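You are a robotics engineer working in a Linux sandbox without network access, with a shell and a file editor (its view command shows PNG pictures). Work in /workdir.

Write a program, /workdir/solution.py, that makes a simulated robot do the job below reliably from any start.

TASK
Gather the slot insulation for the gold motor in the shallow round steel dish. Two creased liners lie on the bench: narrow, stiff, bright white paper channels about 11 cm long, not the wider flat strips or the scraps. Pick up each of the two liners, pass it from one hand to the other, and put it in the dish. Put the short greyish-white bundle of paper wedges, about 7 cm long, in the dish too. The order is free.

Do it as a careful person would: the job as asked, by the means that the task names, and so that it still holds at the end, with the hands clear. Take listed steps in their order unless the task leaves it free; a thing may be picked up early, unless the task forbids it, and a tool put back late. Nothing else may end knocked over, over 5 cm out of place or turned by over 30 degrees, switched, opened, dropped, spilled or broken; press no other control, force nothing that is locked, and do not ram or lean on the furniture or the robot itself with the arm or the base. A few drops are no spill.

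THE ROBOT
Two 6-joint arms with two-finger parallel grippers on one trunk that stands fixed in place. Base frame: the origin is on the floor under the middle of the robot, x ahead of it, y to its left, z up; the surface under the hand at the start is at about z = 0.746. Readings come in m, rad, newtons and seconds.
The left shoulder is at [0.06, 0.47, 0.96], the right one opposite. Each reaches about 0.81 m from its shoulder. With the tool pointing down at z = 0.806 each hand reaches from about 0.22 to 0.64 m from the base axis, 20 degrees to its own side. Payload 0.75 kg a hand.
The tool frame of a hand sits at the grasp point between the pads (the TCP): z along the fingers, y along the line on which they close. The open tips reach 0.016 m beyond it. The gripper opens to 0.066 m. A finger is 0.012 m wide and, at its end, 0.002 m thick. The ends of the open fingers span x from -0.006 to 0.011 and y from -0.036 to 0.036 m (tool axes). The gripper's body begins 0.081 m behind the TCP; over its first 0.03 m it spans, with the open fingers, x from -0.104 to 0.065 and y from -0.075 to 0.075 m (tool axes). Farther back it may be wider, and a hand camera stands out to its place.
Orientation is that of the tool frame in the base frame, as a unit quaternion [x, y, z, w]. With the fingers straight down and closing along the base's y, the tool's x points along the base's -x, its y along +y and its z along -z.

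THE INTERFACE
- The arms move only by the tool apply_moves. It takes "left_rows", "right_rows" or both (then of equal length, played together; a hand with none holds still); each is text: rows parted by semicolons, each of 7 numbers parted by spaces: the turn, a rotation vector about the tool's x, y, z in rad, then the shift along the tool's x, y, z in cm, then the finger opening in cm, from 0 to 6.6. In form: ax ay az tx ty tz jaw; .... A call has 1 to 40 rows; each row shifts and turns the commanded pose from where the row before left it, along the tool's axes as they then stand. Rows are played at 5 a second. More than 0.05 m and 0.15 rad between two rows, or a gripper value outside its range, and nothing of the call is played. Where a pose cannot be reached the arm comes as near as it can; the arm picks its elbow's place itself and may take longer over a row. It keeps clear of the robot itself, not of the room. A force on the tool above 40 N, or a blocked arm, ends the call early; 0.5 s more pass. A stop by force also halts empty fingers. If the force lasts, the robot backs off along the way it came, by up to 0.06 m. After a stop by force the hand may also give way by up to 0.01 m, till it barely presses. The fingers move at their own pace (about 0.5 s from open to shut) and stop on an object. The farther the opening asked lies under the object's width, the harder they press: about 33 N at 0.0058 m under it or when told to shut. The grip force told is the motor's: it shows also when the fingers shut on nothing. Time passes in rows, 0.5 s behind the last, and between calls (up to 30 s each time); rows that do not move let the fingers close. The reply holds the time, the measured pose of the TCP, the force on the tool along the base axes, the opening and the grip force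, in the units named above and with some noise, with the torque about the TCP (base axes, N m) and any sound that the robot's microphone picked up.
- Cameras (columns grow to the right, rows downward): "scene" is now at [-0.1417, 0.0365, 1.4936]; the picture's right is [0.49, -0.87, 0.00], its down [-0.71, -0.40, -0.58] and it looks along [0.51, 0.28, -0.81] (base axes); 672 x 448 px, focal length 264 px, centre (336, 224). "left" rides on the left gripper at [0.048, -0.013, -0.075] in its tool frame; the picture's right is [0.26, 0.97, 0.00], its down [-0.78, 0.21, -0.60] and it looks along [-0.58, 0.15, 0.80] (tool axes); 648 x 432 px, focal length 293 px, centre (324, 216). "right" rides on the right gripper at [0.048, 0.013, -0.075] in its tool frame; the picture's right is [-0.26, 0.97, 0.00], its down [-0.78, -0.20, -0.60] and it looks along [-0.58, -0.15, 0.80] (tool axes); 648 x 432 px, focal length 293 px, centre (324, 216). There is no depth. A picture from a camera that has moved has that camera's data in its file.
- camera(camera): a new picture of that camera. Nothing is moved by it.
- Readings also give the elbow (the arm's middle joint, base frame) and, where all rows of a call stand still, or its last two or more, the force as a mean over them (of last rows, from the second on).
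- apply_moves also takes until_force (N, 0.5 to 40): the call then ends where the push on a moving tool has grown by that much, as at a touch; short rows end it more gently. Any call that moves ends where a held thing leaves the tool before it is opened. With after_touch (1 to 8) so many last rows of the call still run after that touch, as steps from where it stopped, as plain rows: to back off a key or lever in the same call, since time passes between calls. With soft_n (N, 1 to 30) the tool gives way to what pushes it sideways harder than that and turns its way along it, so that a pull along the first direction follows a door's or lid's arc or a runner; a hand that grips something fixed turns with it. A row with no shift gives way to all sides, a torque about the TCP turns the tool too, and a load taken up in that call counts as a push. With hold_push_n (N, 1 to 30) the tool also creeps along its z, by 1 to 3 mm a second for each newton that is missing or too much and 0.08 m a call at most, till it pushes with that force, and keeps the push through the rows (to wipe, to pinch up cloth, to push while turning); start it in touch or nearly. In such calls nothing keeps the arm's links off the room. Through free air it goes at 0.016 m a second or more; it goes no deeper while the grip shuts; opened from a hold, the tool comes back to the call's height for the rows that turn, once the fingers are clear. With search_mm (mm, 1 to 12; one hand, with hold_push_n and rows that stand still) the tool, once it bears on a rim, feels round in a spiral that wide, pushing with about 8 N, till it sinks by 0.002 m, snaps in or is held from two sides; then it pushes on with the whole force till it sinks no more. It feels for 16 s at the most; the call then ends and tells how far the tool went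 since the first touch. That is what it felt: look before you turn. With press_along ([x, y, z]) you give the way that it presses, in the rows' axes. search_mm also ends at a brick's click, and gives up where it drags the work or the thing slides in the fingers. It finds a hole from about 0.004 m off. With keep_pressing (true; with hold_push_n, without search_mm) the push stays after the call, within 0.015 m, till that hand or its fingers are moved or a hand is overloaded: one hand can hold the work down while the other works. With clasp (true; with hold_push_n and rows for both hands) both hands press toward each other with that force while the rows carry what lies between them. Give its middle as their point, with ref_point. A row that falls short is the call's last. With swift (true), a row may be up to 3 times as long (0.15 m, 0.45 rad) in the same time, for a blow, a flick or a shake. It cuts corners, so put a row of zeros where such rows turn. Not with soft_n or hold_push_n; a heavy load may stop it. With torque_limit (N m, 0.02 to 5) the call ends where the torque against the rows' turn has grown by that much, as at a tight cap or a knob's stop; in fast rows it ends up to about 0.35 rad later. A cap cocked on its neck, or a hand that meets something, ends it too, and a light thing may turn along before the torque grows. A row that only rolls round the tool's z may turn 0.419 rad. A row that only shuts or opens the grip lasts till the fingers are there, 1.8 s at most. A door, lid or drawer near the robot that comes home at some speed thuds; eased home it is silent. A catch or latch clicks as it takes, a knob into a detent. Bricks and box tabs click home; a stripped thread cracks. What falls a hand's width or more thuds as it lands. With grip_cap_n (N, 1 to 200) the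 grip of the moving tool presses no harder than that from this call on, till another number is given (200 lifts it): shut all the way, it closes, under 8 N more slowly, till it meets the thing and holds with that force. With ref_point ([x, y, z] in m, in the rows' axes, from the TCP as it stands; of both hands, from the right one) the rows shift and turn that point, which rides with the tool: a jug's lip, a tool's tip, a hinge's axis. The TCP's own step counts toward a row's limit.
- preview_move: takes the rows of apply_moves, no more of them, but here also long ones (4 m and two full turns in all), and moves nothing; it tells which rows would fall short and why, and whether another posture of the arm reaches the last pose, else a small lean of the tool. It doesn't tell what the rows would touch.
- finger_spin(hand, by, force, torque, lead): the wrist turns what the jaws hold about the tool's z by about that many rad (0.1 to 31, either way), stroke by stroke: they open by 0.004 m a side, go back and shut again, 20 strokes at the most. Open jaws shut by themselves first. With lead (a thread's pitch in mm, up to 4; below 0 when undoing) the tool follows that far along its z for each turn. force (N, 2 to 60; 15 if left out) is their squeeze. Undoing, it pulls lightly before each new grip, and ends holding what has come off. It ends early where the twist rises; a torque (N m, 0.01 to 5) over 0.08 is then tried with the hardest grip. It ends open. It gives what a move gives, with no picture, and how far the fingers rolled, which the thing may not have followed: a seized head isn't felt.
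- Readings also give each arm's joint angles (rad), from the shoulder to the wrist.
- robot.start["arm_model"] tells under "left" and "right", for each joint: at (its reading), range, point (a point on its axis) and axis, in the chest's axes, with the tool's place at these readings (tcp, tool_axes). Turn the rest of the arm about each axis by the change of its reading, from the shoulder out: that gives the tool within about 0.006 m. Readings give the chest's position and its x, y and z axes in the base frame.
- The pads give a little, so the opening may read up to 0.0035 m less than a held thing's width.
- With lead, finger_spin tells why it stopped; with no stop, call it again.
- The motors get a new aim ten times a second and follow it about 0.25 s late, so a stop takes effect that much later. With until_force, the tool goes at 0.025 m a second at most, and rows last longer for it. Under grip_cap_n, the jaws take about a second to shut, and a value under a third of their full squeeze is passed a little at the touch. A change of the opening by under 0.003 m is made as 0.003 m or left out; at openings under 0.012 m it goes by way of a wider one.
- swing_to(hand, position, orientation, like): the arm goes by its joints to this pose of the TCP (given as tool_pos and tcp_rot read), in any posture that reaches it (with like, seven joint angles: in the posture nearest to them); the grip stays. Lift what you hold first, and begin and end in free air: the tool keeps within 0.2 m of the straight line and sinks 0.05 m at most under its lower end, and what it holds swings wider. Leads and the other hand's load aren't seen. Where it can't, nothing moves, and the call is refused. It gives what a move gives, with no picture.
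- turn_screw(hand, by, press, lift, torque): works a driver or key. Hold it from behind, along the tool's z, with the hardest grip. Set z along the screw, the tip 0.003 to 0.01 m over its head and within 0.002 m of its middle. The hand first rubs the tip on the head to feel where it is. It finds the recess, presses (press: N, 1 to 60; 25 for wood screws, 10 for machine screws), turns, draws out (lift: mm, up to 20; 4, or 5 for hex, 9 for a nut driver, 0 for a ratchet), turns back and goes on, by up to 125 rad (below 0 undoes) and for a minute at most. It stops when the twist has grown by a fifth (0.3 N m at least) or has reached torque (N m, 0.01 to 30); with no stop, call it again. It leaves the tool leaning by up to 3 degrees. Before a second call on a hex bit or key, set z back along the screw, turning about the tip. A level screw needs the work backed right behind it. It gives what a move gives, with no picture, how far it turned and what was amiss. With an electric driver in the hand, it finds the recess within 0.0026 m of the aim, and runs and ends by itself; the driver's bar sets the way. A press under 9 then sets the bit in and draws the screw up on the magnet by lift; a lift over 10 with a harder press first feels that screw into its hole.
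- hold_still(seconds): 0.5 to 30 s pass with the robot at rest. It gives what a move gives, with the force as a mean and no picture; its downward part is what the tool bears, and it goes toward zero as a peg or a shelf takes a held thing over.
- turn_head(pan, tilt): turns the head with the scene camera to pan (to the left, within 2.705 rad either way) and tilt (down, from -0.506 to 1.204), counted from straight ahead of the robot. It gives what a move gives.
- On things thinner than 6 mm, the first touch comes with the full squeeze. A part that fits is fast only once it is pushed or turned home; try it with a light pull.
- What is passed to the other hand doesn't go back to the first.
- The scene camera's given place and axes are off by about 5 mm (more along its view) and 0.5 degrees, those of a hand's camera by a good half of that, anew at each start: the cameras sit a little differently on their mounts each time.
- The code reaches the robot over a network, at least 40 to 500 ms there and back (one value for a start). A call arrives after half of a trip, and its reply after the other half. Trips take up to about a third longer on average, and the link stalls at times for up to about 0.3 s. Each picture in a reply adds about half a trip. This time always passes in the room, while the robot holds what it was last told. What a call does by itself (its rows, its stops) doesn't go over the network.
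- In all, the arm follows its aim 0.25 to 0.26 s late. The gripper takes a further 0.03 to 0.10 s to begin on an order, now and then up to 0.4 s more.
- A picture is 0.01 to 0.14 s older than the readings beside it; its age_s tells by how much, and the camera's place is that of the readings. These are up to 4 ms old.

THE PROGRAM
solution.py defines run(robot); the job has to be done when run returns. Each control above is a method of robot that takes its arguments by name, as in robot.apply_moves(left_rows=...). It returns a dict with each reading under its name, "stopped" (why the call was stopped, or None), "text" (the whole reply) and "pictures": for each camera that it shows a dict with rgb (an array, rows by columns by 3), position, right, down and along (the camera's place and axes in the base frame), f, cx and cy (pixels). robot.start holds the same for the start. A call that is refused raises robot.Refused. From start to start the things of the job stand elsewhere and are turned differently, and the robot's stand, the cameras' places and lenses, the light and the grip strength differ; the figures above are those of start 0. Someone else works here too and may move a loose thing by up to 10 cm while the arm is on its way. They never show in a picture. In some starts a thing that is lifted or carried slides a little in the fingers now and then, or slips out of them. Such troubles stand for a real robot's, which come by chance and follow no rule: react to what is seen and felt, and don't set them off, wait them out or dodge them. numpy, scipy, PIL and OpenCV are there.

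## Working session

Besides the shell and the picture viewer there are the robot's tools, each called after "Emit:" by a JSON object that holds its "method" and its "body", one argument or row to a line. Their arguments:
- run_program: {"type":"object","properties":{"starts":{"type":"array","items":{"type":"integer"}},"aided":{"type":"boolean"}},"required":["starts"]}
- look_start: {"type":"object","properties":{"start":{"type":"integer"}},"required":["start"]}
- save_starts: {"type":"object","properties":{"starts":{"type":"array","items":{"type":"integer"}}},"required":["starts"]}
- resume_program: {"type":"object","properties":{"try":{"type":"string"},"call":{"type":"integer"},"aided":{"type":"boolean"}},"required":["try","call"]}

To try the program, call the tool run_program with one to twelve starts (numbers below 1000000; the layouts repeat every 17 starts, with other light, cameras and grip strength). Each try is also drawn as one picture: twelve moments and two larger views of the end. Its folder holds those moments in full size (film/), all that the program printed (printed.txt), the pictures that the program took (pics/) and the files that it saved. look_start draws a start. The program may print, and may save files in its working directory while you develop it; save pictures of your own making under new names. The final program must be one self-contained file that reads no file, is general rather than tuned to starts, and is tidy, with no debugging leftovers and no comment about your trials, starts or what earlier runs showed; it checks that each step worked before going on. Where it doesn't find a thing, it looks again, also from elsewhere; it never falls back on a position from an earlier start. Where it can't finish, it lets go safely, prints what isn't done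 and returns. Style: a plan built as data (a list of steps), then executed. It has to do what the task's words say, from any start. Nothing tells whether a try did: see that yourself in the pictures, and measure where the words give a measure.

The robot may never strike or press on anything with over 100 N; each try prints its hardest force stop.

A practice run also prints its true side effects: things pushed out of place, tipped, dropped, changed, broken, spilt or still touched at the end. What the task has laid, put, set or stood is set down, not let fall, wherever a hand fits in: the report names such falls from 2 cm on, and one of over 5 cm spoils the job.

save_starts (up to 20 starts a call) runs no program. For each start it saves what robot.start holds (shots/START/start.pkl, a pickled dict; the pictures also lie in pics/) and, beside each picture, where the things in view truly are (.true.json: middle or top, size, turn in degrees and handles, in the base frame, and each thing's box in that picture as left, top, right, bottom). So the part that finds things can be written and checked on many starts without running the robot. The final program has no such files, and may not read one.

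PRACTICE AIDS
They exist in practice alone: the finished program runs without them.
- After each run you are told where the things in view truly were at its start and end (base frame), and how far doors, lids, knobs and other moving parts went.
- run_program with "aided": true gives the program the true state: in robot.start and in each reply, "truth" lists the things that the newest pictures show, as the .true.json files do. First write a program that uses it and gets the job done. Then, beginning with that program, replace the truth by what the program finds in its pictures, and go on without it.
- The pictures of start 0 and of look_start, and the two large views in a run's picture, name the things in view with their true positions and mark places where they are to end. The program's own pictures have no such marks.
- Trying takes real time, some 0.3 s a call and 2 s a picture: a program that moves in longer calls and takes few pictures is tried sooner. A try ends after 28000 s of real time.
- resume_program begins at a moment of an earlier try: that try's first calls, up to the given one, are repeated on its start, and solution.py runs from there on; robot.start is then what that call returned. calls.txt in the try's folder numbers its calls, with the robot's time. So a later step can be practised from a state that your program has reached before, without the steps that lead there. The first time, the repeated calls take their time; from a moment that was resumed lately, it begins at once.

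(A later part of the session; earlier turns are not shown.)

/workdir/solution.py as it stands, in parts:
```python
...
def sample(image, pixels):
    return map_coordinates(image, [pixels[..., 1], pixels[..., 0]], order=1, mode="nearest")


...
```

```bash
cd /workdir && sed -n 1000,1340p solution.py
```

```text
def pinch(along, depth, lean):
    """The tool in a bar's frame, leant along it, with the tips `depth` past a point on its axis."""
    return pose((along, 0, 0), (0, lean, 0)) @ pose((0, 0, depth)) @ pose(-FINGER_TIP)


def low_pinch(shape, along, lean):
    """The pinch whose tips are level with a lying bar's underside."""
    return pinch(along, shape.half[2] / np.cos(lean) - 0.005 * abs(np.tan(lean)), lean)


def lean_cost(lean):
    return (lean / 0.55) ** 2 + 20 * max(abs(lean) - 0.63, 0)


def cant_cost(cant, lean):
    """The upper finger of a canted hand gets hold of less, and of only a corner if the hand leans too."""
    return abs(cant) * (10 + 60 * (abs(cant) + abs(lean)))


def overhang(shape, grip, opening):
    """How far the lowest corner of the fingers lies under a thing's underside."""
    return carry(grip, finger_points(opening))[..., 2].max() - shape.half[2]


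def pinch_spots(shape, destination):
    """A liner that is still to be passed is held by one end, all else near its middle."""
    if shape is BUNDLE or destination is place_in_dish:
        return MIDDLE_SPOTS
    return END_SPOTS[1:] if destination is place_on_ledge else END_SPOTS


def grip_to_pick(scene, arm, thing, destination, like=None, skew=SAME_WAY):
    """The best grip in which to pick a thing up for a destination; with `like`, the best close to that one."""
    width, options = 2 * thing.shape.half[1], []
    for (rank, along), lean in product(enumerate(pinch_spots(thing.shape, destination)), PICK_LEANS):
        for end, cant in product((SAME_WAY, HALF_TURN), PICK_CANTS):
            grip = end @ pose(turn=(cant, 0, 0)) @ low_pinch(thing.shape, along, lean)
            if like is None or gap(like, grip)[1] < 0.3:
                options.append((0.4 * rank + lean_cost(lean) + cant_cost(cant, lean), (grip, along, lean)))

    @cache
    def onward(along, lean):
        return destination(scene, arm, thing, low_pinch(thing.shape, along, lean)).cost if destination else 0.0

    def risk(option):
        tool = thing.pose @ option[0] @ inv(skew)
        stages = [(tool, width + PICK_ROOM), (raised(tool, LIFT), width)]
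        stages += [(tool @ FAR_LOOK, FULL_OPENING)] * (like is None)
        worst = max(scene.risk(arm, *stage, but=thing) for stage in stages)
        return worst + 0.1 * gap(arm.ahead, tool)[1] + onward(*option[1:]) if worst < np.inf else worst

    best = cheapest(options, risk)
    return best._replace(option=best.option and best.option[0])


def set_down_risk(scene, arm, thing, tool):
    opening = 2 * thing.shape.half[1] + RELEASE_ROOM
    return max(scene.risk(arm, raised(tool, height), opening, but=thing) for height in (0, LIFT))


def place_in_dish(scene, arm, thing, grip=None):
    """The best place for a thing in the dish's frame: the liners side by side, else on top of what is there."""
    grip = thing.grip if grip is None else grip
    shape, inside = thing.shape, [other for other in scene.things if other.in_dish]
    top = min((other.pose[2, 3] - other.shape.half[2] for other in inside), default=0.0)
    turns = [pose((0, 0, top - shape.half[2]), (0, 0, yaw)) for yaw in np.radians(range(0, 360, 10))]
    if shape is BUNDLE:
        rests = [(30 * along, turn @ pose((along, 0, 0))) for turn in turns for along in (0, 0.012)]
    elif not inside:
        rests = [(0.5 * (side == 0), turn @ pose((0, side * LINER_SPACING / 2, 0)))
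                 for turn in turns for side in (-1, 0, 1)]
    else:
        rests = [(1.5, turn) for turn in turns]
        if len(inside) == 1 and inside[0].shape is LINER and inside[0].pose[:2, 3].any():
            rests += [(0.0, HALF_TURN @ inside[0].pose @ end) for end in (SAME_WAY, HALF_TURN)]
    options = [(cost + 8 * tilt, rest @ pose((0, 0, -shape.half[0] * np.sin(tilt)), (0, -tilt, 0)))
               for cost, rest in rests for tilt in DISH_TILTS]

    def risk(place):
        tool = scene.dish @ place @ grip
        tool = raised(tool, max(carry(place @ grip, finger_points(0))[..., 2].max(), 0))
        return 0.05 * gap(arm.ahead, tool)[1] + set_down_risk(scene, arm, thing, tool)

    return cheapest([entry for entry in options if arm.chain.reaches(scene.dish @ entry[1] @ grip)], risk)


def grip_to_take(scene, arm, thing):
    """The grip in which a hand best takes a liner over, for putting it in the dish afterwards."""
    options = [(0.4 * rank + lean_cost(lean - USUAL_LEAN), pinch(along, TAKE_DEPTH, lean))
               for rank, along in enumerate(TAKE_SPOTS) for lean in TAKE_LEANS]
    return cheapest(options, lambda grip: place_in_dish(scene, arm, thing, grip).cost)


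def wrist_cost(arm, tool):
    """Small corrections need large turns of a wrist that is nearly straight."""
    posture = arm.chain.solve(tool)
    return np.inf if posture is None else dread(abs(posture[4]), 0.2) + 0.2 * posture[3] ** 2


def place_to_meet(scene, giver, thing, taking):
    """Where a liner is best handed over: level, over the bench, with the hands facing each other."""
    hands = [(giver, thing.grip, BACK_OFF), (scene.other(giver), OVERTURN @ taking, TAKER_LOOK)]
    across, options = pose(turn=(giver.outward * np.pi / 2, 0, 0)), []
    for x, y, height in product(np.arange(0.26, 0.45, 0.04), np.arange(-0.2, 0.21, 0.05), (0.14, 0.18, 0.22, 0.26)):
        cost = 3 * height + 15 * np.clip(0.03 - scene.over_bench((x, y)), 0, 0.2) + 10 * max(PLATE_FRONT + 0.14 - x, 0)
        cost += 10 * max(0.18 - norm(scene.dish[:2, 3] - (x, y)), 0)
        for yaw in np.radians(range(-45, 46, 15)):
            place = pose((x, y, scene.bench + height), (0, 0, yaw)) @ across
            options.append((cost + sum(wrist_cost(arm, place @ grip) for arm, grip, _ in hands), place))

    def risk(place):
        return sum(max(scene.risk(arm, raised(place @ grip @ stage, -0.015), FULL_OPENING)
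                       for stage in (SAME_WAY, apart)) for arm, grip, apart in hands)

    return cheapest(options, risk)


def place_on_bench(scene, arm, thing, picker):
    """A free place on the bench for a held thing, from where the hand `picker` can pick it up."""
    shape, options = thing.shape, []
    usual = low_pinch(shape, pinch_spots(shape, None)[0], USUAL_LEAN)
    seen = np.vstack(scene.bench_points)
    for x, y in product(*[np.arange(low, high, 0.025) for low, high in zip(seen.min(axis=0)[:2], seen.max(axis=0))]):
        within = scene.over_bench((x, y))
        for yaw in np.radians(range(0, 360, 15)) if within > -0.005 else ():
            place = lying((x, y, scene.bench + shape.half[2]), yaw)
            if arm.chain.reaches(place @ thing.grip):
                room = scene.room(carry(place, shape.points), but=thing)
                options.append((dread(room, 0.02) + 10 * max(0.03 - within, 0), place))

    def risk(place):
        again = min(set_down_risk(scene, picker, thing, place @ end @ usual) for end in (SAME_WAY, HALF_TURN))
        return again + set_down_risk(scene, arm, thing, place @ thing.grip) if again < np.inf else again

    return cheapest(options, risk)


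def place_on_ledge(scene, arm, thing, grip=None):
    """A place for a liner on the robot's own plate, with the held end jutting out over the front edge."""
    grip = thing.grip if grip is None else grip
    middle = (PLATE_FRONT - LEDGE_INSET, 0, PLATE_TOP + LINER.half[2])
    options = [(0.0, lying(middle, yaw)) for yaw in (0, np.pi) if thing.shape is LINER]
    return cheapest(options, lambda place: set_down_risk(scene, arm, thing, place @ grip))


def rake_pull(arm, thing):
    toward = (arm.chain.shoulder - thing.pose[:3, 3]) * (1, 1, 0)
    return RAKE_PULL * toward / norm(toward)


def grip_to_rake(scene, arm, thing):
    """Where shut fingers that lean out from the shoulder best stand behind a liner."""
    x, y, _ = carry(inv(thing.pose), arm.chain.shoulder)
    leaning = pose(turn=(0, 0, np.arctan2(y, x))) @ low_pinch(LINER, 0, RAKE_LEAN)
    options = [(0.6 * rank, shifted(leaning, np.copysign((along, RAKE_BEYOND, 0), (x, -y, 0))))
               for rank, along in enumerate(RAKE_SPOTS) if thing.shape is LINER]
    places = [shifted(thing.pose, share * rake_pull(arm, thing)) for share in (0, 0.5, 1)]
    return cheapest(options, lambda grip: max(set_down_risk(scene, arm, thing, place @ grip) for place in places))


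def place_nearer(scene, arm, thing):
    """About where a liner gets to when its nearer end is raked in and the other trails after."""
    cost, grip = grip_to_rake(scene, arm, thing)
    ends = [carry(thing.pose, (side * RAKE_SPOTS[0], 0, 0)) for side in (-1, 1)]
    lead, trail = sorted(ends, key=lambda end: norm(end - arm.chain.shoulder))
    run = lead + rake_pull(arm, thing) - trail
    return Choice() if grip is None else Choice(cost, lying(trail + run / 2, np.arctan2(run[1], run[0])))


def vantage(scene, arm, tool, stand_off):
    """The pose from which to look before going down to `tool`, or as near to it as the arm gets."""
    views = [(3 * share, blend(tool @ stand_off, raised(tool, LIFT), share)) for share in np.linspace(0, 1, 5)]
    return required(cheapest(views, lambda view: scene.risk(arm, view, arm.width)), "look from")


# ---------------------------------------------------------------- finding the things

def head_view(scene, pan, tilt):
    scene.link.call("turn_head", pan=pan, tilt=tilt)
    return View(scene.link.picture("scene"))


def views_of_bench(scene):
    """Views from ever more places: the head's, also to each side past that arm, then the hands'."""
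    yield head_view(scene, 0.0, 0.95)
    yield from (arm.view() for arm in scene.arms if arm.load)
    side = scene.link.robot.start["head pan, tilt"][0] if scene.dish is None else scene.middle[1]
    arms = sorted(scene.arms, key=lambda arm: -arm.outward * side)
    for arm in arms:
        arm.home = arm.aside
        go_home(scene, arm)
        yield head_view(scene, 0.75 * arm.outward, 0.8)
    for arm, turn in product(arms, (np.pi, 1.5, -1.5)):
        if not arm.load:
            x, y = scene.middle - arm.chain.shoulder[:2]
            travel(scene, arm, pose(arm.chain.shoulder, (0, 0, np.arctan2(y, x))) @ lying((0.4, 0, 0.04), turn))
            view = arm.view()
            go_home(scene, arm)
            yield view


def assign(scene, shape, places):
    """Gives the places seen to the things of a shape that are sought, each as near as can be to where it was."""
    def count(place, others):
        return sum(gap(place, other)[0] < 0.035 for other in others)

    def strayed(thing, place):
        return 0.0 if thing.pose is None else gap(thing.pose, place)[0]

    taken = [thing.pose for thing in scene.loose() if thing.found]
    pairs = [(0.02 * rank + strayed(thing, place), place, thing)
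             for rank, place in enumerate(places) if count(place, scene.tried) < MOST_TRIES
             for thing in scene.loose() if thing.shape is shape and strayed(thing, place) < MOST_STRAY]
    for _, place, thing in sorted(pairs, key=itemgetter(0)):
        if not thing.found and not count(place, taken):
            thing.pose, thing.found = place, True
            scene.bench_points.append(carry(place, shape.points))
            taken.append(place)


def survey(scene):
    """Finds the dish, the can and whatever is still to be gathered.

    A liner on the robot's plate stays known. What left a hand over the dish, and isn't beside it, is in it.
    """
    loaded, dish = any(arm.load for arm in scene.arms), None
    for thing in scene.loose():
        thing.found = thing.on_ledge
    for index, view in enumerate(views_of_bench(scene)):
        patches = pale_patches(view, scene.bench)
        dish = dish_among(patches, view, scene.bench, scene.dish) if dish is None else dish
        if dish is None:
            continue
        scene.dish = lying(dish[:3, 3], 0)
        scene.bench_points.append(dish[:3, 3])
        can = None if loaded or view.arm else find_can(view, scene.bench, dish)
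        scene.can = scene.can if can is None else can
        for shape in LINER, BUNDLE:
            assign(scene, shape, bars_among(patches, view, shape, dish))
        for thing in scene.loose():
            if not thing.found and thing.pose is not None and gap(thing.pose, dish)[0] < DISH.rim_radius:
                thing.pose, thing.in_dish = pose((0, 0, -thing.shape.half[2])), True
        if loaded or all(thing.found for thing in scene.loose()) and (scene.can is not None or index >= 2):
            return
    if dish is None:
        raise Setback("the dish was not found")


# ---------------------------------------------------------------- the steps

def travel(scene, arm, target):
    scene.goals.append((arm, target))
    arm.follow(scene.path(arm, target))


def go_home(scene, arm):
    if not arm.load:
        arm.opening = FULL_OPENING
    if gap(arm.tool, arm.home)[0] > 0.03:
        travel(scene, arm, arm.home)
        arm.swing(arm.home)


def get_ready(scene):
    """Takes both arms out of the head's view, and measures how their cameras sit."""
    for arm in scene.arms:
        arm.view(scene.link.robot.start["pictures"][arm.side])
        arm.swing(arm.home)
        arm.view()


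def aim(track, relative):
    """The reading at which the true tool stands at `relative` on a tracked thing."""
    return track.pose @ relative @ inv(track.skew)


def reached(arm, track):
    """Where the true tool stands on a tracked thing."""
    return inv(track.pose) @ arm.tool @ track.skew


def look(arm, track):
    """Adds a view to a track, and insists that the thing is where it was."""
    reach, swing = (0.012, 0.04) if track.matches else (0.055, 0.2)
    view = arm.view()
    if arm.load:
        view.hide(carry(inv(arm.load.grip), arm.load.shape.points), 8)
    seen = track.add(view, reach, swing * (track.shape is not DISH))
    if not seen or track.shape is LINER_BACK and track.support < MID_AIR_SUPPORT:
        raise Setback(f"the {track.shape.name} is not where the {arm.side} hand looked for it")
    return view


def take_hold(arm, thing, grip):
    """Notes how the shut fingers hold a thing: they have centred it and squared it to themselves."""
    if not arm.holds(thing.shape):
        raise Setback(f"the {arm.side} hand missed the {thing.shape.name}")
    along, _, depth = carry(grip, FINGER_TIP)
    lean = np.arctan2(-grip[2, 0], grip[2, 2])
    thing.grip = shifted(pinch(along * np.sign(grip[1, 1]), 0, lean), (0, 0, depth))
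    arm.load, arm.setbacks_in_hold = thing, 0


def check_hold(arm):
    if not arm.holds(arm.load.shape):
        raise Setback(f"the {arm.load.shape.name} has left the {arm.side} hand")


def look_at_load(arm):
    """Sees how a liner lies in the fingers by now, as it may have slid. The bundle has room to spare."""
    check_hold(arm)
    thing = arm.load
    if thing.shape is LINER:
        view = arm.view()
        view.anchor = np.eye(4)
        shape = LINER_BACK if thing.passed_to is arm else LINER
        track = Track(shape, inv(thing.grip), (0.008, 0.0003, 0.003), (0.04, 0.08, 0.02), skew_doubt=0.003)
        if track.add(view, 0.012) and track.support > SURE_SUPPORT:
            thing.grip = inv(track.pose)


def hover(scene, arm, thing, grip, opening):
    """Brings a hand over a thing that lies free, and begins to follow the thing by that hand's camera."""
    scene.tried.append(thing.pose)
    travel(scene, arm, thing.pose @ grip @ FAR_LOOK)
    track = Track(thing.shape, thing.pose, (0.02, 0.02, 0.012), (0.03, 0.025, 0.1))
    look(arm, track)
    if thing.shape is BUNDLE and track.overrun() > 0.3:
        scene.tried += [thing.pose] * MOST_TRIES
        thing.pose, thing.found = None, False
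        raise Setback(f"this is too long to be the {BUNDLE.name}")
    arm.opening = opening
    arm.settle(aim(track, grip @ NEAR_LOOK), tolerance=0.006)
    look(arm, track)
    thing.pose = track.pose
    return track


def go_down(arm, track, grip):
```

```bash
cd /workdir && sed -n 1340,1640p solution.py
```

```text
def go_down(arm, track, grip):
    """Lowers the fingers to a pose on a tracked thing, and anew if they are seen to have come down off it."""
    height = track.shape.half[2]
    down = pose((0, 0, -overhang(track.shape, grip, arm.opening))) @ grip
    for _ in range(3):
        arm.settle(raised(aim(track, down), 0.03), tolerance=0.006)
        arm.sink(aim(track, down), 2 * height + 0.006)
        look(arm, track)
        arm.lower(aim(track, down))
        look(arm, track)
        if (np.abs(reached(arm, track) - down)[:3, 3] < (0.005, 0.4 * PICK_ROOM, height)).all():
            return


def draw_nearer(scene, arm, thing):
    """Puts the finger tips down behind a liner that lies too far out to be pinched, and slides it nearer."""
    grip = required(grip_to_rake(scene, arm, thing), "draw the liner nearer")
    go_down(arm, hover(scene, arm, thing, grip, opening=0.0), grip)
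    arm.line(shifted(arm.tool, rake_pull(arm, thing)), pace=0.004)
    arm.line(raised(arm.tool, LIFT))
    go_home(scene, arm)


def pick_up(scene, arm, thing, destination):
    """Homes in on a thing, goes down around it, grips, draws it clear of the robot's plate and lifts."""
    shape, what = thing.shape, f"pick up the {thing.shape.name}"
    grip = required(grip_to_pick(scene, arm, thing, destination), what)
    track = hover(scene, arm, thing, grip, opening=2 * shape.half[1] + PICK_ROOM)
    go_down(arm, track, required(grip_to_pick(scene, arm, thing, destination, grip, track.skew), what))
    if shape is LINER and not thing.on_ledge:
        scene.bench = track.pose[2, 3] - shape.half[2]
    arm.grip(0.0)
    for _ in range(5):
        if arm.width > 2 * shape.half[1] + 0.002:
            arm.play([raised(arm.command, 0.002)] * 4)
    take_hold(arm, thing, reached(arm, track))
    under_plate = PLATE_FRONT + PLATE_ROOM - carry(track.pose, shape.points)[:, 0].min()
    if under_plate > 0 and not thing.on_ledge:
        arm.line(shifted(arm.tool, (under_plate, 0, 0.005)), pace=0.008)
    arm.line(raised(arm.tool, LIFT), pace=0.015)
    check_hold(arm)


def face_offer(scene, taker, offered, grip):
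    """Brings a hand before a liner that is held out, and begins to follow it; anew if it shows only in part."""
    travel(scene, taker, offered @ grip @ TAKER_LOOK)
    for _ in range(2):
        track = Track(LINER_BACK, offered, (0.02, 0.02, 0.02), (0.07, 0.07, 0.07))
        look(taker, track)
        if track.support > CLEAR_SUPPORT:
            break
        taker.line(aim(track, grip @ TAKER_LOOK))
    return track


def hand_over(scene, taker, thing):
    """The giver holds a liner out; the taker homes in on its middle and grips; the giver lets go."""
    giver = scene.other(taker)
    grip = required(grip_to_take(scene, taker, thing), "take the liner over")
    place = required(place_to_meet(scene, giver, thing, grip), "hand the liner over")
    travel(scene, giver, place @ thing.grip)
    check_hold(giver)
    track = face_offer(scene, taker, giver.tool @ inv(thing.grip) @ OVERTURN, grip)
    taker.opening = 2 * LINER.half[1] + TAKE_ROOM
    for stage, tolerance in (NEAR_LOOK, 0.005), (np.eye(4), 0.002):
        taker.settle(aim(track, grip @ stage), tolerance)
        look(taker, track)
    if gap(taker.tool, aim(track, grip))[0] > 0.0015:
        taker.settle(aim(track, grip), tolerance=0.0012)
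    taker.grip(0.0)
    take_hold(taker, thing, reached(taker, track))
    giver.load, thing.passed_to = None, taker
    giver.grip(2 * LINER.half[1] + TAKE_ROOM)
    giver.line(giver.tool @ BACK_OFF)
    go_home(scene, giver)
    check_hold(taker)


def release(scene, arm):
    """Opens just enough to let the load go, and takes the hand away."""
    arm.load = None
    arm.grip(arm.width + RELEASE_ROOM)
    arm.line(raised(arm.tool, LIFT), pace=0.012)
    go_home(scene, arm)


def home_in(arm, track, place):
    """Brings the load down to a place on a tracked thing, or till the hand touches. Tells where it got to."""
    thing = arm.load
    look(arm, track)
    look_at_load(arm)
    arm.settle(raised(aim(track, place @ thing.grip), 0.07), tolerance=0.005)
    for height in 0.035, 0.018:
        look(arm, track)
        arm.sink(aim(track, place @ thing.grip), height)
    arm.lower(aim(track, place @ thing.grip))
    check_hold(arm)
    return (reached(arm, track) @ inv(thing.grip))[:3, 3]


def put_in_dish(scene, arm, thing):
    """Homes in on the dish by the hand's camera, lowers the thing till the hand touches, and lets go."""
    shape = thing.shape
    place = required(place_in_dish(scene, arm, thing), f"put the {shape.name} in the dish")
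    travel(scene, arm, vantage(scene, arm, scene.dish @ place @ thing.grip, DISH_LOOK))
    track = Track(DISH, scene.dish, (0.02, 0.02, 0.012), (0.02, 0.02, 0.001))
    middle = home_in(arm, track, place)
    scene.dish = lying(track.pose[:3, 3], 0)
    if norm(middle - place[:3, 3]) > 0.018:
        raise Setback(f"the {shape.name} did not get down into the dish")
    resting = carry(place, shape.points)[:, 2].max() - shape.half[2]
    thing.pose, thing.in_dish = pose((*place[:2, 3], resting), (0, 0, heading(place))), True
    release(scene, arm)


def lay_on_bench(scene, arm, thing, picker):
    """Lays a held thing back on the bench, within the reach of the hand that is to pick it up."""
    place = required(place_on_bench(scene, arm, thing, picker), f"lay the {thing.shape.name} down")
    travel(scene, arm, raised(place @ thing.grip, LIFT))
    arm.sink(place @ thing.grip, 0.03)
    arm.lower(raised(place @ thing.grip, -0.03))
    thing.pose = place
    release(scene, arm)


def lay_on_ledge(scene, arm, thing):
    """Lays a liner on the robot's plate, for when no part of the bench is within both hands' reach."""
    place = required(place_on_ledge(scene, arm, thing), f"lay the {thing.shape.name} down")
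    travel(scene, arm, raised(place @ thing.grip, LIFT))
    edge = lying((PLATE_FRONT, 0, PLATE_TOP), 0)
    x, _, z = home_in(arm, Track(LEDGE, edge, (0.015, 0.001, 0.005), (0.005, 0.005, 0.02)), inv(edge) @ place)
    if x > -0.7 * LEDGE_INSET or z < -0.012:
        raise Setback("the liner did not get onto the robot's plate")
    thing.pose = place
    release(scene, arm)


def confirm(scene):
    """Looks over the bench once more: what lies close beside the dish has not been gathered after all."""
    view = next(views_of_bench(scene))
    patches = pale_patches(view, scene.bench)
    dish = dish_among(patches, view, scene.bench, scene.dish)
    dish = scene.dish if dish is None else dish
    for shape in LINER, BUNDLE:
        gathered = [thing for thing in scene.things if thing.shape is shape]
        for place in bars_among(patches, view, shape, dish) if all(thing.in_dish for thing in gathered) else ():
            if gap(place, dish)[0] < MOST_STRAY:
                gathered[-1].pose, gathered[-1].in_dish = place, False
                raise Setback(f"a {shape.name} lies beside the dish")


def back_off(scene, arm):
    """Takes a hand straight away from its work, opening it first if it is empty."""
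    if not arm.load:
        arm.grip(max(arm.opening, arm.width + RELEASE_ROOM))
    if arm.tool[2, 2] < -0.5:
        ground = PLATE_TOP if arm.tool[0, 3] < PLATE_FRONT + 0.06 else scene.bench
        arm.play([raised(arm.command, height) for height in np.arange(0, ground + LIFT - arm.tool[2, 3], 0.015)])
    elif not arm.load:
        arm.line(arm.tool @ BACK_OFF)
    arm.swing(arm.command)


def withdraw(scene):
    """After a setback: notes what has been dropped, frees empty hands and takes them out of the way."""
    scene.link.call("hold_still", seconds=1.0)
    for arm in scene.arms:
        arm.setbacks_in_hold += 1
        if arm.load and not arm.holds(arm.load.shape):
            arm.load.pose, arm.load = lying((*arm.tool[:2, 3], scene.bench), 0), None
    for arm in sorted(scene.arms, key=lambda arm: bool(arm.load)):
        with suppress(Setback):
            back_off(scene, arm)
        if not arm.load:
            go_home(scene, arm)


# ---------------------------------------------------------------- the plan

class Step(NamedTuple):
    action: Callable
    arguments: tuple = ()


# For each action that moves a thing: what chooses its pose, and which of the thing's poses that is.
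CHOOSERS = {
    draw_nearer: (place_nearer, "pose"),
    pick_up: (grip_to_pick, "grip"),
    hand_over: (grip_to_take, "grip"),
    put_in_dish: (place_in_dish, "pose"),
    lay_on_bench: (place_on_bench, "pose"),
    lay_on_ledge: (place_on_ledge, "pose"),
}


def ways_to_fetch(scene, arm, thing, destination):
    """Each way to get a thing into a hand: straight, or after it has been laid or drawn within reach."""
    helper, straight = scene.other(arm), [Step(pick_up, (arm, thing, destination))]
    by_bench = [Step(pick_up, (helper, thing, None)), Step(lay_on_bench, (helper, thing, arm))]
    by_ledge = [Step(pick_up, (helper, thing, place_on_ledge)), Step(lay_on_ledge, (helper, thing))]
    yield 0.0, straight
    yield 2 * DETOUR_COST, [Step(draw_nearer, (arm, thing))] + straight
    if not thing.passed_to:
        yield DETOUR_COST, by_bench + straight
        yield 3 * DETOUR_COST, by_ledge + straight
        yield 3.5 * DETOUR_COST, [Step(draw_nearer, (helper, thing))] + by_ledge + straight


def ways_to_gather(scene, thing):
    """Each way to get a thing into the dish, with what its detours cost. A liner is never passed back."""
    for arm in [thing.passed_to] if thing.passed_to else scene.arms:
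        put = Step(put_in_dish, (arm, thing))
        if thing.shape is BUNDLE or thing.passed_to:
            for cost, steps in ways_to_fetch(scene, arm, thing, place_in_dish):
                yield cost / 2, steps + [put]
        if thing.shape is LINER:
            for cost, steps in ways_to_fetch(scene, scene.other(arm), thing, None):
                yield cost + 2 * DETOUR_COST * bool(thing.passed_to), steps + [Step(hand_over, (arm, thing)), put]


def best_way(scene, thing):
    """The cheapest way for a thing from where it is now, found by following it from choice to choice.

    There is none for a hold that keeps leading to setbacks, so that the thing is laid down and taken anew.
    """
    def foresee(steps):
        before, total = (thing.pose, thing.grip), 0.0
        for action, arguments in steps[:-1] or steps:
            chooser, outcome = CHOOSERS[action]
            cost, chosen = chooser(scene, *arguments)
            total += cost
            if chosen is None:
                break
            setattr(thing, outcome, chosen)
        thing.pose, thing.grip = before
        return total

    holder, ways = scene.holder(thing), ways_to_gather(scene, thing)
    if holder and holder.setbacks_in_hold == TRIES_IN_HOLD:
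        return Choice()
    if holder:
        ways = [(cost, rest) for cost, (first, *rest) in ways if first.action is pick_up and holder in first.arguments]
    return cheapest(ways, foresee)


def laying_down(scene):
    """The steps that empty the hands safely."""
    return [Step(lay_on_bench, (arm, arm.load, arm)) if place_on_bench(scene, arm, arm.load, arm).cost < np.inf
            else Step(lay_on_ledge, (arm, arm.load)) for arm in scene.arms if arm.load]


def make_plan(scene):
    """The steps for all that can be done now: what is in a hand first, the bundle last.

    A liner that is drawn nearer has to be found anew, so the plan ends with that step.
    """
    remaining, plan = copy(scene), []
    while pending := [thing for thing in remaining.things if thing.found and not thing.in_dish]:
        ways = {thing: best_way(remaining, thing) for thing in pending}
        first = min(pending, key=lambda thing: (not scene.holder(thing), ways[thing].option is None,
                                                thing.shape is BUNDLE, ways[thing].cost))
        plan += ways[first].option or (laying_down(scene) if scene.holder(first) else [])
        remaining.things = [thing for thing in remaining.things if thing is not first]
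    return next((plan[:index + 1] for index, step in enumerate(plan) if step.action is draw_nearer), plan)


def execute(scene, plan):
    """Carries out a plan up to its first setback; tells whether it got through."""
    for step in plan:
        scene.goals = []
        try:
            step.action(scene, *step.arguments)
        except Setback as setback:
            print(f"Setback in {step.action.__name__}: {setback}")
            scene.shunned += scene.goals
            return False
    return True


def report(scene):
    undone = [f"a {thing.shape.name} is not in the dish" for thing in scene.things if not thing.in_dish]
    undone += ["a liner was not passed over" for thing in scene.things if thing.shape is LINER and not thing.passed_to]
    print(f"Not done: {'; '.join(undone)}." if undone else "Both liners and the wedge bundle are in the dish.")


def run(robot):
    scene = Scene(robot)
    smooth, idle_rounds = execute(scene, [Step(get_ready)]), 0
    for _ in range(MOST_PLANS):
        smooth = execute(scene, [Step(withdraw)] * (not smooth) + [Step(survey)])
        if smooth:
            plan = make_plan(scene)
            idle_rounds = 0 if plan else idle_rounds + 1
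            smooth = execute(scene, plan + [Step(confirm)])
        if idle_rounds == 2 or smooth and all(thing.in_dish for thing in scene.things):
            break
    if not smooth:
        execute(scene, [Step(withdraw)])
        execute(scene, laying_down(scene))
    report(scene)
```

```bash
cd /workdir && cp solution.py bak/solution_final_040.py && python3 -c "
import random
r=random.SystemRandom()
lay=list(range(17)); r.shuffle(lay)
extra=r.sample(range(17),7)
s=[17*r.randrange(1000,58000)+l for l in lay+extra]
print(s[:12]); print(s[12:]); print([x%17 for x in s])"
```

```text
[400207, 74587, 476595, 680524, 208271, 145070, 754074, 521301, 923396, 855354, 910709, 147435]
[412149, 338136, 63872, 203978, 147082, 870471, 325265, 368515, 579132, 51426, 420106, 186634]
[10, 8, 0, 14, 4, 9, 5, 13, 7, 16, 2, 11, 1, 6, 3, 12, 15, 3, 4, 6, 10, 1, 2, 8]
```

Emit:
{"method": "run_program", "body": {
  "starts": [400207,74587,476595,680524,208271,145070,754074,521301,923396,855354,910709,147435]
}}

```text
start 400207: the program ran to its end; ended at 329 s after 150 calls; force stops 0; side effects: none; picture: runs/040_start400207/film.png
truly, at the start (base frame, m): creased slot liner middle [0.402, 0.172, 0.75], turned -133.0 degrees; steel parts dish middle [0.571, -0.04, 0.767], turned 60.0 degrees; creased slot liner middle [0.391, -0.024, 0.75], turned -110.0 degrees; short wedge bundle middle [0.423, -0.22, 0.753], turned 84.0 degrees; open varnish can middle [0.555, -0.343, 0.831], turned 104.0 degrees; paper scrap middle [0.593, -0.154, 0.747], turned 84.0 degrees; paper offcut middle [0.615, -0.128, 0.747], its own corners [[0.602, -0.121, 0.746], [0.602, -0.137, 0.746], [0.628, -0.136, 0.746], [0.627, -0.12, 0.746]], 100% lying open; red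 wire offcut middle [0.637, -0.211, 0.748], turned 84.0 degrees
truly, at the end (base frame, m): creased slot liner middle [0.579, -0.05, 0.763], turned -60.0 degrees; steel parts dish middle [0.571, -0.04, 0.767], turned 60.0 degrees; creased slot liner middle [0.567, -0.03, 0.763], turned -60.0 degrees; short wedge bundle middle [0.553, -0.057, 0.775], turned 128.0 degrees; flat liner blank middle [0.399, -0.585, 0.747], its own corners [[0.424, -0.532, 0.746], [0.391, -0.527, 0.746], [0.374, -0.638, 0.746], [0.408, -0.643, 0.746]], 100% lying open; open varnish can middle [0.555, -0.343, 0.831], turned 104.0 degrees; white wire offcut middle [0.517, -0.46, 0.748], turned 84.0 degrees; wooden tamping stick middle [0.511, -0.595, 0.753], turned 68.0 degrees; flat steel bar middle [0.578, -0.449, 0.752], turned 137.0 degrees; flat liner blank middle [0.384, -0.719, 0.747], its own corners [[0.404, -0.664, 0.746], [0.371, -0.662, 0.746], [0.364, -0.774, 0.746], [0.398, -0.776, 0.746]], 100% lying open
Both liners and the wedge bundle are in the dish.

start 74587: the program ran to its end; ended at 310 s after 138 calls; force stops 0; side effects: none; picture: runs/040_start74587/film.png
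truly, at the start (base frame, m): creased slot liner middle [0.23, 0.147, 0.751], turned -111.0 degrees; steel parts dish middle [0.458, -0.02, 0.768], turned -106.0 degrees; creased slot liner middle [0.28, 0.053, 0.751], turned 88.0 degrees; short wedge bundle middle [0.401, -0.136, 0.754], turned 86.0 degrees; open varnish can middle [0.538, -0.253, 0.832], turned 106.0 degrees; paper scrap middle [0.568, -0.063, 0.748], turned 86.0 degrees; paper offcut middle [0.589, -0.036, 0.747], its own corners [[0.576, -0.029, 0.747], [0.577, -0.045, 0.747], [0.602, -0.043, 0.747], [0.601, -0.027, 0.747]], 100% lying open; red wire offcut middle [0.615, -0.118, 0.749], turned 86.0 degrees; white wire offcut middle [0.505, -0.371, 0.748], turned 86.0 degrees; flat steel bar middle [0.566, -0.358, 0.752], turned 140.0 degrees
truly, at the end (base frame, m): creased slot liner middle [0.454, -0.011, 0.764], turned 129.0 degrees; steel parts dish middle [0.458, -0.02, 0.768], turned -106.0 degrees; creased slot liner middle [0.467, -0.027, 0.764], turned -49.0 degrees; short wedge bundle middle [0.459, -0.021, 0.776], turned 140.0 degrees; flat liner blank middle [0.393, -0.501, 0.748], its own corners [[0.415, -0.448, 0.747], [0.382, -0.444, 0.747], [0.37, -0.555, 0.747], [0.404, -0.559, 0.747]], 100% lying open; wooden tamping stick middle [0.505, -0.506, 0.754], turned 71.0 degrees; flat liner blank middle [0.383, -0.636, 0.748], its own corners [[0.401, -0.58, 0.747], [0.367, -0.58, 0.747], [0.365, -0.692, 0.747], [0.399, -0.692, 0.747]], 100% lying open; white wire offcut middle [0.505, -0.371, 0.748], turned 86.0 degrees; open varnish can middle [0.538, -0.253, 0.832], turned 106.0 degrees; flat steel bar middle [0.566, -0.358, 0.752], turned 140.0 degrees; flux tin lid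 middle [0.614, -0.622, 0.802], turned -114.0 degrees; spiral notebook middle [0.663, -0.568, 0.806], turned 158.0 degrees; solder flux tin middle [0.614, -0.622, 0.776], turned -114.0 degrees
Both liners and the wedge bundle are in the dish.

start 476595: the program ran to its end; ended at 267 s after 137 calls; force stops 0; side effects: none; picture: runs/040_start476595/film.png
truly, at the start (base frame, m): creased slot liner middle [0.324, 0.257, 0.745], turned 155.0 degrees; steel parts dish middle [0.49, 0.094, 0.762], turned 98.0 degrees; creased slot liner middle [0.257, -0.017, 0.745], turned -5.0 degrees; short wedge bundle middle [0.392, -0.117, 0.748], turned 93.0 degrees; open varnish can middle [0.542, -0.217, 0.827], turned 113.0 degrees; paper scrap middle [0.549, -0.025, 0.742], turned 93.0 degrees; paper offcut middle [0.567, 0.005, 0.742], its own corners [[0.553, 0.01, 0.742], [0.556, -0.006, 0.742], [0.581, -0.001, 0.742], [0.578, 0.015, 0.742]], 100% lying open; red wire offcut middle [0.602, -0.074, 0.743], turned 93.0 degrees; white wire offcut middle [0.524, -0.338, 0.743], turned 93.0 degrees; flat steel bar middle [0.582, -0.318, 0.747], turned 147.0 degrees
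truly, at the end (base frame, m): creased slot liner middle [0.487, 0.096, 0.765], turned 142.0 degrees; steel parts dish middle [0.49, 0.094, 0.762], turned 98.0 degrees; creased slot liner middle [0.497, 0.104, 0.758], turned -119.0 degrees; short wedge bundle middle [0.48, 0.081, 0.774], turned 143.0 degrees; flat liner blank middle [0.427, -0.481, 0.742], its own corners [[0.443, -0.425, 0.742], [0.409, -0.425, 0.742], [0.411, -0.537, 0.742], [0.445, -0.537, 0.742]], 100% lying open; flat liner blank middle [0.434, -0.616, 0.742], its own corners [[0.445, -0.558, 0.742], [0.411, -0.562, 0.742], [0.422, -0.673, 0.742], [0.456, -0.67, 0.742]], 100% lying open; wooden tamping stick middle [0.539, -0.472, 0.748], turned 77.0 degrees; white wire offcut middle [0.524, -0.338, 0.743], turned 93.0 degrees; open varnish can middle [0.542, -0.217, 0.827], turned 113.0 degrees; flux tin lid middle [0.661, -0.575, 0.796], turned -107.0 degrees; flat steel bar middle [0.582, -0.318, 0.747], turned 147.0 degrees
Both liners and the wedge bundle are in the dish.

start 680524: the program ran to its end; ended at 321 s after 153 calls; force stops 0; side effects: none; picture: runs/040_start680524/film.png
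truly, at the start (base frame, m): creased slot liner middle [0.353, 0.166, 0.745], turned 133.0 degrees; steel parts dish middle [0.543, 0.04, 0.762], turned 87.0 degrees; creased slot liner middle [0.256, 0.035, 0.745], turned -124.0 degrees; short wedge bundle middle [0.473, -0.116, 0.748], turned 88.0 degrees; paper scrap middle [0.599, 0.437, 0.743], turned 88.0 degrees
truly, at the end (base frame, m): creased slot liner middle [0.544, 0.045, 0.765], turned 145.0 degrees; steel parts dish middle [0.543, 0.04, 0.762], turned 87.0 degrees; creased slot liner middle [0.552, 0.05, 0.758], turned 54.0 degrees; short wedge bundle middle [0.531, 0.023, 0.773], turned 143.0 degrees; flat liner blank middle [0.478, -0.481, 0.742], its own corners [[0.498, -0.427, 0.742], [0.465, -0.424, 0.742], [0.457, -0.536, 0.742], [0.491, -0.538, 0.742]], 100% lying open; flat liner blank middle [0.473, -0.616, 0.742], its own corners [[0.489, -0.56, 0.742], [0.455, -0.561, 0.742], [0.457, -0.673, 0.742], [0.491, -0.672, 0.742]], 100% lying open; wooden tamping stick middle [0.59, -0.482, 0.748], turned 73.0 degrees; white wire offcut middle [0.586, -0.348, 0.743], turned 88.0 degrees
Both liners and the wedge bundle are in the dish.

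start 208271: the program ran to its end; ended at 311 s after 147 calls; force stops 0; side effects: none; picture: runs/040_start208271/film.png
truly, at the start (base frame, m): creased slot liner middle [0.34, 0.175, 0.754], turned -5.0 degrees; steel parts dish middle [0.572, 0.054, 0.771], turned 161.0 degrees; creased slot liner middle [0.337, 0.004, 0.754], turned 77.0 degrees; short wedge bundle middle [0.531, -0.12, 0.757], turned 91.0 degrees; open varnish can middle [0.678, -0.224, 0.835], turned 111.0 degrees; white wire offcut middle [0.657, -0.345, 0.752], turned 91.0 degrees; paper scrap middle [0.69, -0.032, 0.751], turned 91.0 degrees; red wire offcut middle [0.742, -0.082, 0.752], turned 91.0 degrees; paper offcut middle [0.709, -0.003, 0.75], its own corners [[0.695, 0.003, 0.75], [0.697, -0.013, 0.75], [0.723, -0.009, 0.75], [0.72, 0.007, 0.75]], 100% lying open; flat steel bar middle [0.716, -0.326, 0.755], turned 145.0 degrees; flat liner blank middle [0.557, -0.485, 0.751], its own corners [[0.574, -0.429, 0.75], [0.54, -0.429, 0.75], [0.539, -0.541, 0.75], [0.573, -0.541, 0.75]], 100% lying open
truly, at the end (base frame, m): creased slot liner middle [0.57, 0.047, 0.767], turned -119.0 degrees; steel parts dish middle [0.572, 0.054, 0.771], turned 161.0 degrees; creased slot liner middle [0.581, 0.064, 0.767], turned 58.0 degrees; short wedge bundle middle [0.569, 0.027, 0.777], turned 151.0 degrees; flat liner blank middle [0.557, -0.485, 0.751], its own corners [[0.574, -0.429, 0.75], [0.54, -0.429, 0.75], [0.539, -0.541, 0.75], [0.573, -0.541, 0.75]], 100% lying open; flat liner blank middle [0.56, -0.62, 0.751], its own corners [[0.573, -0.563, 0.75], [0.539, -0.565, 0.75], [0.547, -0.677, 0.75], [0.581, -0.674, 0.75]], 100% lying open
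Both liners and the wedge bundle are in the dish.

start 145070: the program ran to its end; ended at 293 s after 143 calls; force stops 0; side effects: none; picture: runs/040_start145070/film.png
truly, at the start (base frame, m): creased slot liner middle [0.423, 0.225, 0.747], turned -116.0 degrees; steel parts dish middle [0.43, 0.014, 0.764], turned 16.0 degrees; creased slot liner middle [0.26, -0.029, 0.747], turned 60.0 degrees; short wedge bundle middle [0.422, -0.137, 0.75], turned 89.0 degrees; open varnish can middle [0.564, -0.247, 0.828], turned 109.0 degrees; paper scrap middle [0.513, 0.225, 0.745], turned 89.0 degrees; paper scrap middle [0.585, -0.056, 0.744], turned 89.0 degrees; red wire offcut middle [0.634, -0.109, 0.745], turned 89.0 degrees; paper offcut middle [0.605, -0.028, 0.744], its own corners [[0.591, -0.022, 0.744], [0.593, -0.037, 0.744], [0.618, -0.034, 0.744], [0.616, -0.019, 0.744]], 100% lying open; white wire offcut middle [0.537, -0.367, 0.745], turned 89.0 degrees; flat steel bar middle [0.597, -0.351, 0.749], turned 143.0 degrees
truly, at the end (base frame, m): creased slot liner middle [0.438, 0.008, 0.76], turned -49.0 degrees; steel parts dish middle [0.43, 0.014, 0.764], turned 16.0 degrees; creased slot liner middle [0.427, 0.017, 0.766], turned -142.0 degrees; short wedge bundle middle [0.427, 0.019, 0.777], turned 164.0 degrees; flat liner blank middle [0.431, -0.502, 0.744], its own corners [[0.451, -0.448, 0.744], [0.417, -0.446, 0.744], [0.411, -0.557, 0.744], [0.445, -0.559, 0.744]], 100% lying open; flat liner blank middle [0.428, -0.637, 0.744], its own corners [[0.443, -0.581, 0.744], [0.409, -0.582, 0.744], [0.413, -0.694, 0.744], [0.447, -0.693, 0.744]], 100% lying open; wooden tamping stick middle [0.543,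 -0.502, 0.75], turned 73.0 degrees; white wire offcut middle [0.537, -0.367, 0.745], turned 89.0 degrees; open varnish can middle [0.564, -0.247, 0.828], turned 109.0 degrees; flat steel bar middle [0.597, -0.351, 0.749], turned 143.0 degrees
Both liners and the wedge bundle are in the dish.

start 754074: the program ran to its end; ended at 281 s after 142 calls; force stops 0; side effects: none; picture: runs/040_start754074/film.png
truly, at the start (base frame, m): creased slot liner middle [0.477, 0.166, 0.751], turned -109.0 degrees; steel parts dish middle [0.573, 0.019, 0.768], turned -137.0 degrees; creased slot liner middle [0.325, 0.091, 0.751], turned 178.0 degrees; short wedge bundle middle [0.419, -0.113, 0.754], turned 50.0 degrees; open varnish can middle [0.46, -0.289, 0.832], turned 70.0 degrees; paper scrap middle [0.597, -0.153, 0.748], turned 50.0 degrees; white wire offcut middle [0.364, -0.365, 0.748], turned 50.0 degrees; red wire offcut middle [0.602, -0.225, 0.749], turned 50.0 degrees; paper offcut middle [0.63, -0.144, 0.747], its own corners [[0.623, -0.13, 0.747], [0.615, -0.144, 0.747], [0.636, -0.157, 0.747], [0.645, -0.144, 0.747]], 100% lying open; flat steel bar middle [0.42, -0.39, 0.752], turned 104.0 degrees; flat liner blank middle [0.196, -0.403, 0.747], its own corners [[0.246, -0.373, 0.747], [0.221, -0.35, 0.747], [0.146, -0.433, 0.747], [0.171, -0.456, 0.747]], 100% lying open
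truly, at the end (base frame, m): creased slot liner middle [0.57, 0.015, 0.77], turned -49.0 degrees; steel parts dish middle [0.573, 0.019, 0.768], turned -137.0 degrees; creased slot liner middle [0.579, 0.022, 0.764], turned 48.0 degrees; short wedge bundle middle [0.556, 0.008, 0.778], turned 129.0 degrees; spiral notebook middle [0.374, -0.616, 0.805], turned 122.0 degrees; flux tin lid middle [0.303, -0.631, 0.801], turned -150.0 degrees; wooden tamping stick middle [0.283, -0.473, 0.754], turned 34.0 degrees; cotton tape bobbin middle [0.504, -0.479, 0.783], turned 9.0 degrees; open varnish can middle [0.46, -0.289, 0.832], turned 70.0 degrees; flat steel bar middle [0.42, -0.39, 0.752], turned 104.0 degrees; white wire offcut middle [0.364, -0.365, 0.748], turned 50.0 degrees; solder flux tin middle [0.303, -0.631, 0.776], turned -150.0 degrees; flat liner blank middle [0.196, -0.403, 0.747], its own corners [[0.246, -0.373, 0.747], [0.221, -0.35, 0.747], [0.146, -0.433, 0.747], [0.171, -0.456, 0.747]], 100% lying open; polyester film roll middle [0.343, -0.77, 0.876], turned 50.0 degrees; wooden block middle [0.619, -0.516, 0.792], turned 103.0 degrees; binding tape offcut middle [0.557, -0.591, 0.748], its own corners [[0.526, -0.58, 0.748], [0.525, -0.59, 0.748], [0.588, -0.601, 0.748], [0.588, -0.592, 0.748]], 100% lying open
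Both liners and the wedge bundle are in the dish.

start 521301: the program ran to its end; ended at 271 s after 142 calls; force stops 0; side effects: none; picture: runs/040_start521301/film.png
truly, at the start (base frame, m): creased slot liner middle [0.407, 0.206, 0.75], turned -151.0 degrees; steel parts dish middle [0.482, 0.043, 0.767], turned 169.0 degrees; creased slot liner middle [0.335, 0.02, 0.75], turned -174.0 degrees; short wedge bundle middle [0.45, -0.131, 0.753], turned 96.0 degrees; paper scrap middle [0.498, 0.24, 0.747], turned 96.0 degrees; open varnish can middle [0.605, -0.223, 0.831], turned 116.0 degrees; paper scrap middle [0.602, -0.03, 0.747], turned 96.0 degrees; paper offcut middle [0.619, 0.0, 0.746], its own corners [[0.604, 0.004, 0.746], [0.608, -0.011, 0.746], [0.633, -0.005, 0.746], [0.629, 0.01, 0.746]], 100% lying open; red wire offcut middle [0.658, -0.077, 0.748], turned 96.0 degrees; white wire offcut middle [0.592, -0.345, 0.747], turned 96.0 degrees
truly, at the end (base frame, m): creased slot liner middle [0.484, 0.048, 0.772], turned -40.0 degrees; steel parts dish middle [0.482, 0.043, 0.767], turned 169.0 degrees; creased slot liner middle [0.489, 0.048, 0.763], turned 49.0 degrees; short wedge bundle middle [0.491, 0.058, 0.781], turned 143.0 degrees; flat liner blank middle [0.502, -0.492, 0.747], its own corners [[0.516, -0.435, 0.746], [0.482, -0.437, 0.746], [0.489, -0.549, 0.746], [0.523, -0.547, 0.746]], 100% lying open; flat liner blank middle [0.515, -0.627, 0.747], its own corners [[0.524, -0.569, 0.746], [0.49, -0.574, 0.746], [0.507, -0.684, 0.746], [0.541, -0.679, 0.746]], 100% lying open; wooden tamping stick middle [0.614, -0.478, 0.753], turned 80.0 degrees; white wire offcut middle [0.592, -0.345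, 0.747], turned 96.0 degrees
Both liners and the wedge bundle are in the dish.

start 923396: the program ran to its end; ended at 331 s after 165 calls; force stops 0; side effects: none; picture: runs/040_start923396/film.png
truly, at the start (base frame, m): creased slot liner middle [0.32, -0.091, 0.746], turned -97.0 degrees; steel parts dish middle [0.505, -0.304, 0.763], turned 118.0 degrees; creased slot liner middle [0.25, -0.297, 0.746], turned -60.0 degrees; short wedge bundle middle [0.262, -0.417, 0.749], turned 48.0 degrees; open varnish can middle [0.296, -0.594, 0.827], turned 68.0 degrees; paper scrap middle [0.438, -0.463, 0.743], turned 48.0 degrees; red wire offcut middle [0.44, -0.536, 0.744], turned 48.0 degrees; paper offcut middle [0.471, -0.455, 0.743], its own corners [[0.465, -0.442, 0.743], [0.456, -0.455, 0.743], [0.477, -0.469, 0.743], [0.486, -0.456, 0.743]], 100% lying open; flat steel bar middle [0.252, -0.693, 0.748], turned 101.0 degrees; cotton tape bobbin middle [0.333, -0.786, 0.778], turned 7.0 degrees; black rubber mallet middle [0.652, -0.726, 0.76], turned 50.0 degrees
truly, at the end (base frame, m): creased slot liner middle [0.509, -0.315, 0.759], turned -88.0 degrees; steel parts dish middle [0.505, -0.304, 0.763], turned 118.0 degrees; creased slot liner middle [0.507, -0.291, 0.759], turned -90.0 degrees; short wedge bundle middle [0.509, -0.303, 0.771], turned -89.0 degrees; open varnish can middle [0.296, -0.594, 0.827], turned 68.0 degrees; paper scrap middle [0.438, -0.463, 0.743], turned 48.0 degrees; red wire offcut middle [0.44, -0.536, 0.744], turned 48.0 degrees; paper offcut middle [0.471, -0.455, 0.743], its own corners [[0.465, -0.442, 0.743], [0.456, -0.455, 0.743], [0.477, -0.469, 0.743], [0.486, -0.456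, 0.743]], 100% lying open; flat steel bar middle [0.252, -0.693, 0.748], turned 101.0 degrees; cotton tape bobbin middle [0.333, -0.786, 0.778], turned 7.0 degrees
Both liners and the wedge bundle are in the dish.

start 855354: the program ran to its end; ended at 267 s after 146 calls; force stops 0; side effects: none; picture: runs/040_start855354/film.png
truly, at the start (base frame, m): creased slot liner middle [0.439, 0.219, 0.756], turned 49.0 degrees; steel parts dish middle [0.466, 0.038, 0.773], turned 32.0 degrees; creased slot liner middle [0.297, 0.057, 0.756], turned -148.0 degrees; short wedge bundle middle [0.494, -0.119, 0.759], turned 95.0 degrees; open varnish can middle [0.648, -0.212, 0.837], turned 115.0 degrees; paper scrap middle [0.646, -0.019, 0.753], turned 95.0 degrees
truly, at the end (base frame, m): creased slot liner middle [0.479, 0.032, 0.769], turned 140.0 degrees; steel parts dish middle [0.466, 0.037, 0.773], turned 32.0 degrees; creased slot liner middle [0.456, 0.042, 0.769], turned -40.0 degrees; short wedge bundle middle [0.464, 0.033, 0.78], turned 139.0 degrees; flat liner blank middle [0.545, -0.48, 0.752], its own corners [[0.558, -0.424, 0.752], [0.525, -0.426, 0.752], [0.531, -0.537, 0.752], [0.565, -0.535, 0.752]], 100% lying open; flat liner blank middle [0.557, -0.615, 0.752], its own corners [[0.566, -0.557, 0.752], [0.532, -0.562, 0.752], [0.549, -0.673, 0.752], [0.582, -0.668, 0.752]], 100% lying open
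Both liners and the wedge bundle are in the dish.

start 910709: the program ran to its end; ended at 398 s after 175 calls; force stops 0; side effects: none; picture: runs/040_start910709/film.png
truly, at the start (base frame, m): creased slot liner middle [0.396, 0.18, 0.746], turned -52.0 degrees; steel parts dish middle [0.577, 0.087, 0.763], turned 102.0 degrees; creased slot liner middle [0.376, -0.127, 0.746], turned 63.0 degrees; short wedge bundle middle [0.477, -0.143, 0.749], turned 90.0 degrees
truly, at the end (base frame, m): creased slot liner middle [0.575, 0.078, 0.759], turned -121.0 degrees; steel parts dish middle [0.577, 0.087, 0.763], turned 102.0 degrees; creased slot liner middle [0.583, 0.096, 0.759], turned 60.0 degrees; short wedge bundle middle [0.575, 0.087, 0.771], turned -131.0 degrees; flat liner blank middle [0.493, -0.508, 0.743], its own corners [[0.512, -0.452, 0.742], [0.478, -0.451, 0.742], [0.474, -0.563, 0.742], [0.508, -0.564, 0.742]], 100% lying open; flat liner blank middle [0.492, -0.643, 0.743], its own corners [[0.507, -0.586, 0.742], [0.473, -0.588, 0.742], [0.478, -0.699, 0.742], [0.512, -0.698, 0.742]], 100% lying open; wooden tamping stick middle [0.605, -0.505, 0.749], turned 74.0 degrees; white wire offcut middle [0.596, -0.37, 0.744], turned 90.0 degrees
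Both liners and the wedge bundle are in the dish.

start 147435: the program ran to its end; ended at 280 s after 141 calls; force stops 0; side effects: none; picture: runs/040_start147435/film.png
truly, at the start (base frame, m): creased slot liner middle [0.398, 0.083, 0.752], turned 101.0 degrees; steel parts dish middle [0.482, -0.049, 0.769], turned 80.0 degrees; creased slot liner middle [0.24, 0.034, 0.752], turned -138.0 degrees; short wedge bundle middle [0.418, -0.188, 0.755], turned 85.0 degrees; open varnish can middle [0.552, -0.308, 0.833], turned 105.0 degrees; paper scrap middle [0.586, -0.118, 0.749], turned 85.0 degrees; paper offcut middle [0.608, -0.092, 0.749], its own corners [[0.595, -0.084, 0.749], [0.595, -0.1, 0.749], [0.621, -0.099, 0.749], [0.62, -0.083, 0.749]], 100% lying open; red wire offcut middle [0.631, -0.174, 0.75], turned 85.0 degrees
truly, at the end (base frame, m): creased slot liner middle [0.492, -0.063, 0.765], turned 120.0 degrees; steel parts dish middle [0.482, -0.049, 0.769], turned 80.0 degrees; creased slot liner middle [0.479, -0.045, 0.771], turned 42.0 degrees; short wedge bundle middle [0.479, -0.048, 0.782], turned 133.0 degrees; flat liner blank middle [0.401, -0.553, 0.749], its own corners [[0.425, -0.499, 0.749], [0.391, -0.495, 0.749], [0.377, -0.606, 0.749], [0.411, -0.61, 0.749]], 100% lying open; wooden tamping stick middle [0.513, -0.56, 0.755], turned 69.0 degrees; white wire offcut middle [0.516, -0.425, 0.75], turned 85.0 degrees; open varnish can middle [0.552, -0.308, 0.833], turned 105.0 degrees; flat liner blank middle [0.388, -0.687, 0.749], its own corners [[0.408, -0.632, 0.749], [0.374, -0.63, 0.749], [0.369, -0.742, 0.749], [0.403, -0.744, 0.749]], 100% lying open; flat steel bar middle [0.577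, -0.413, 0.754], turned 139.0 degrees; flux tin lid middle [0.62, -0.679, 0.803], turned -115.0 degrees
Both liners and the wedge bundle are in the dish.
```

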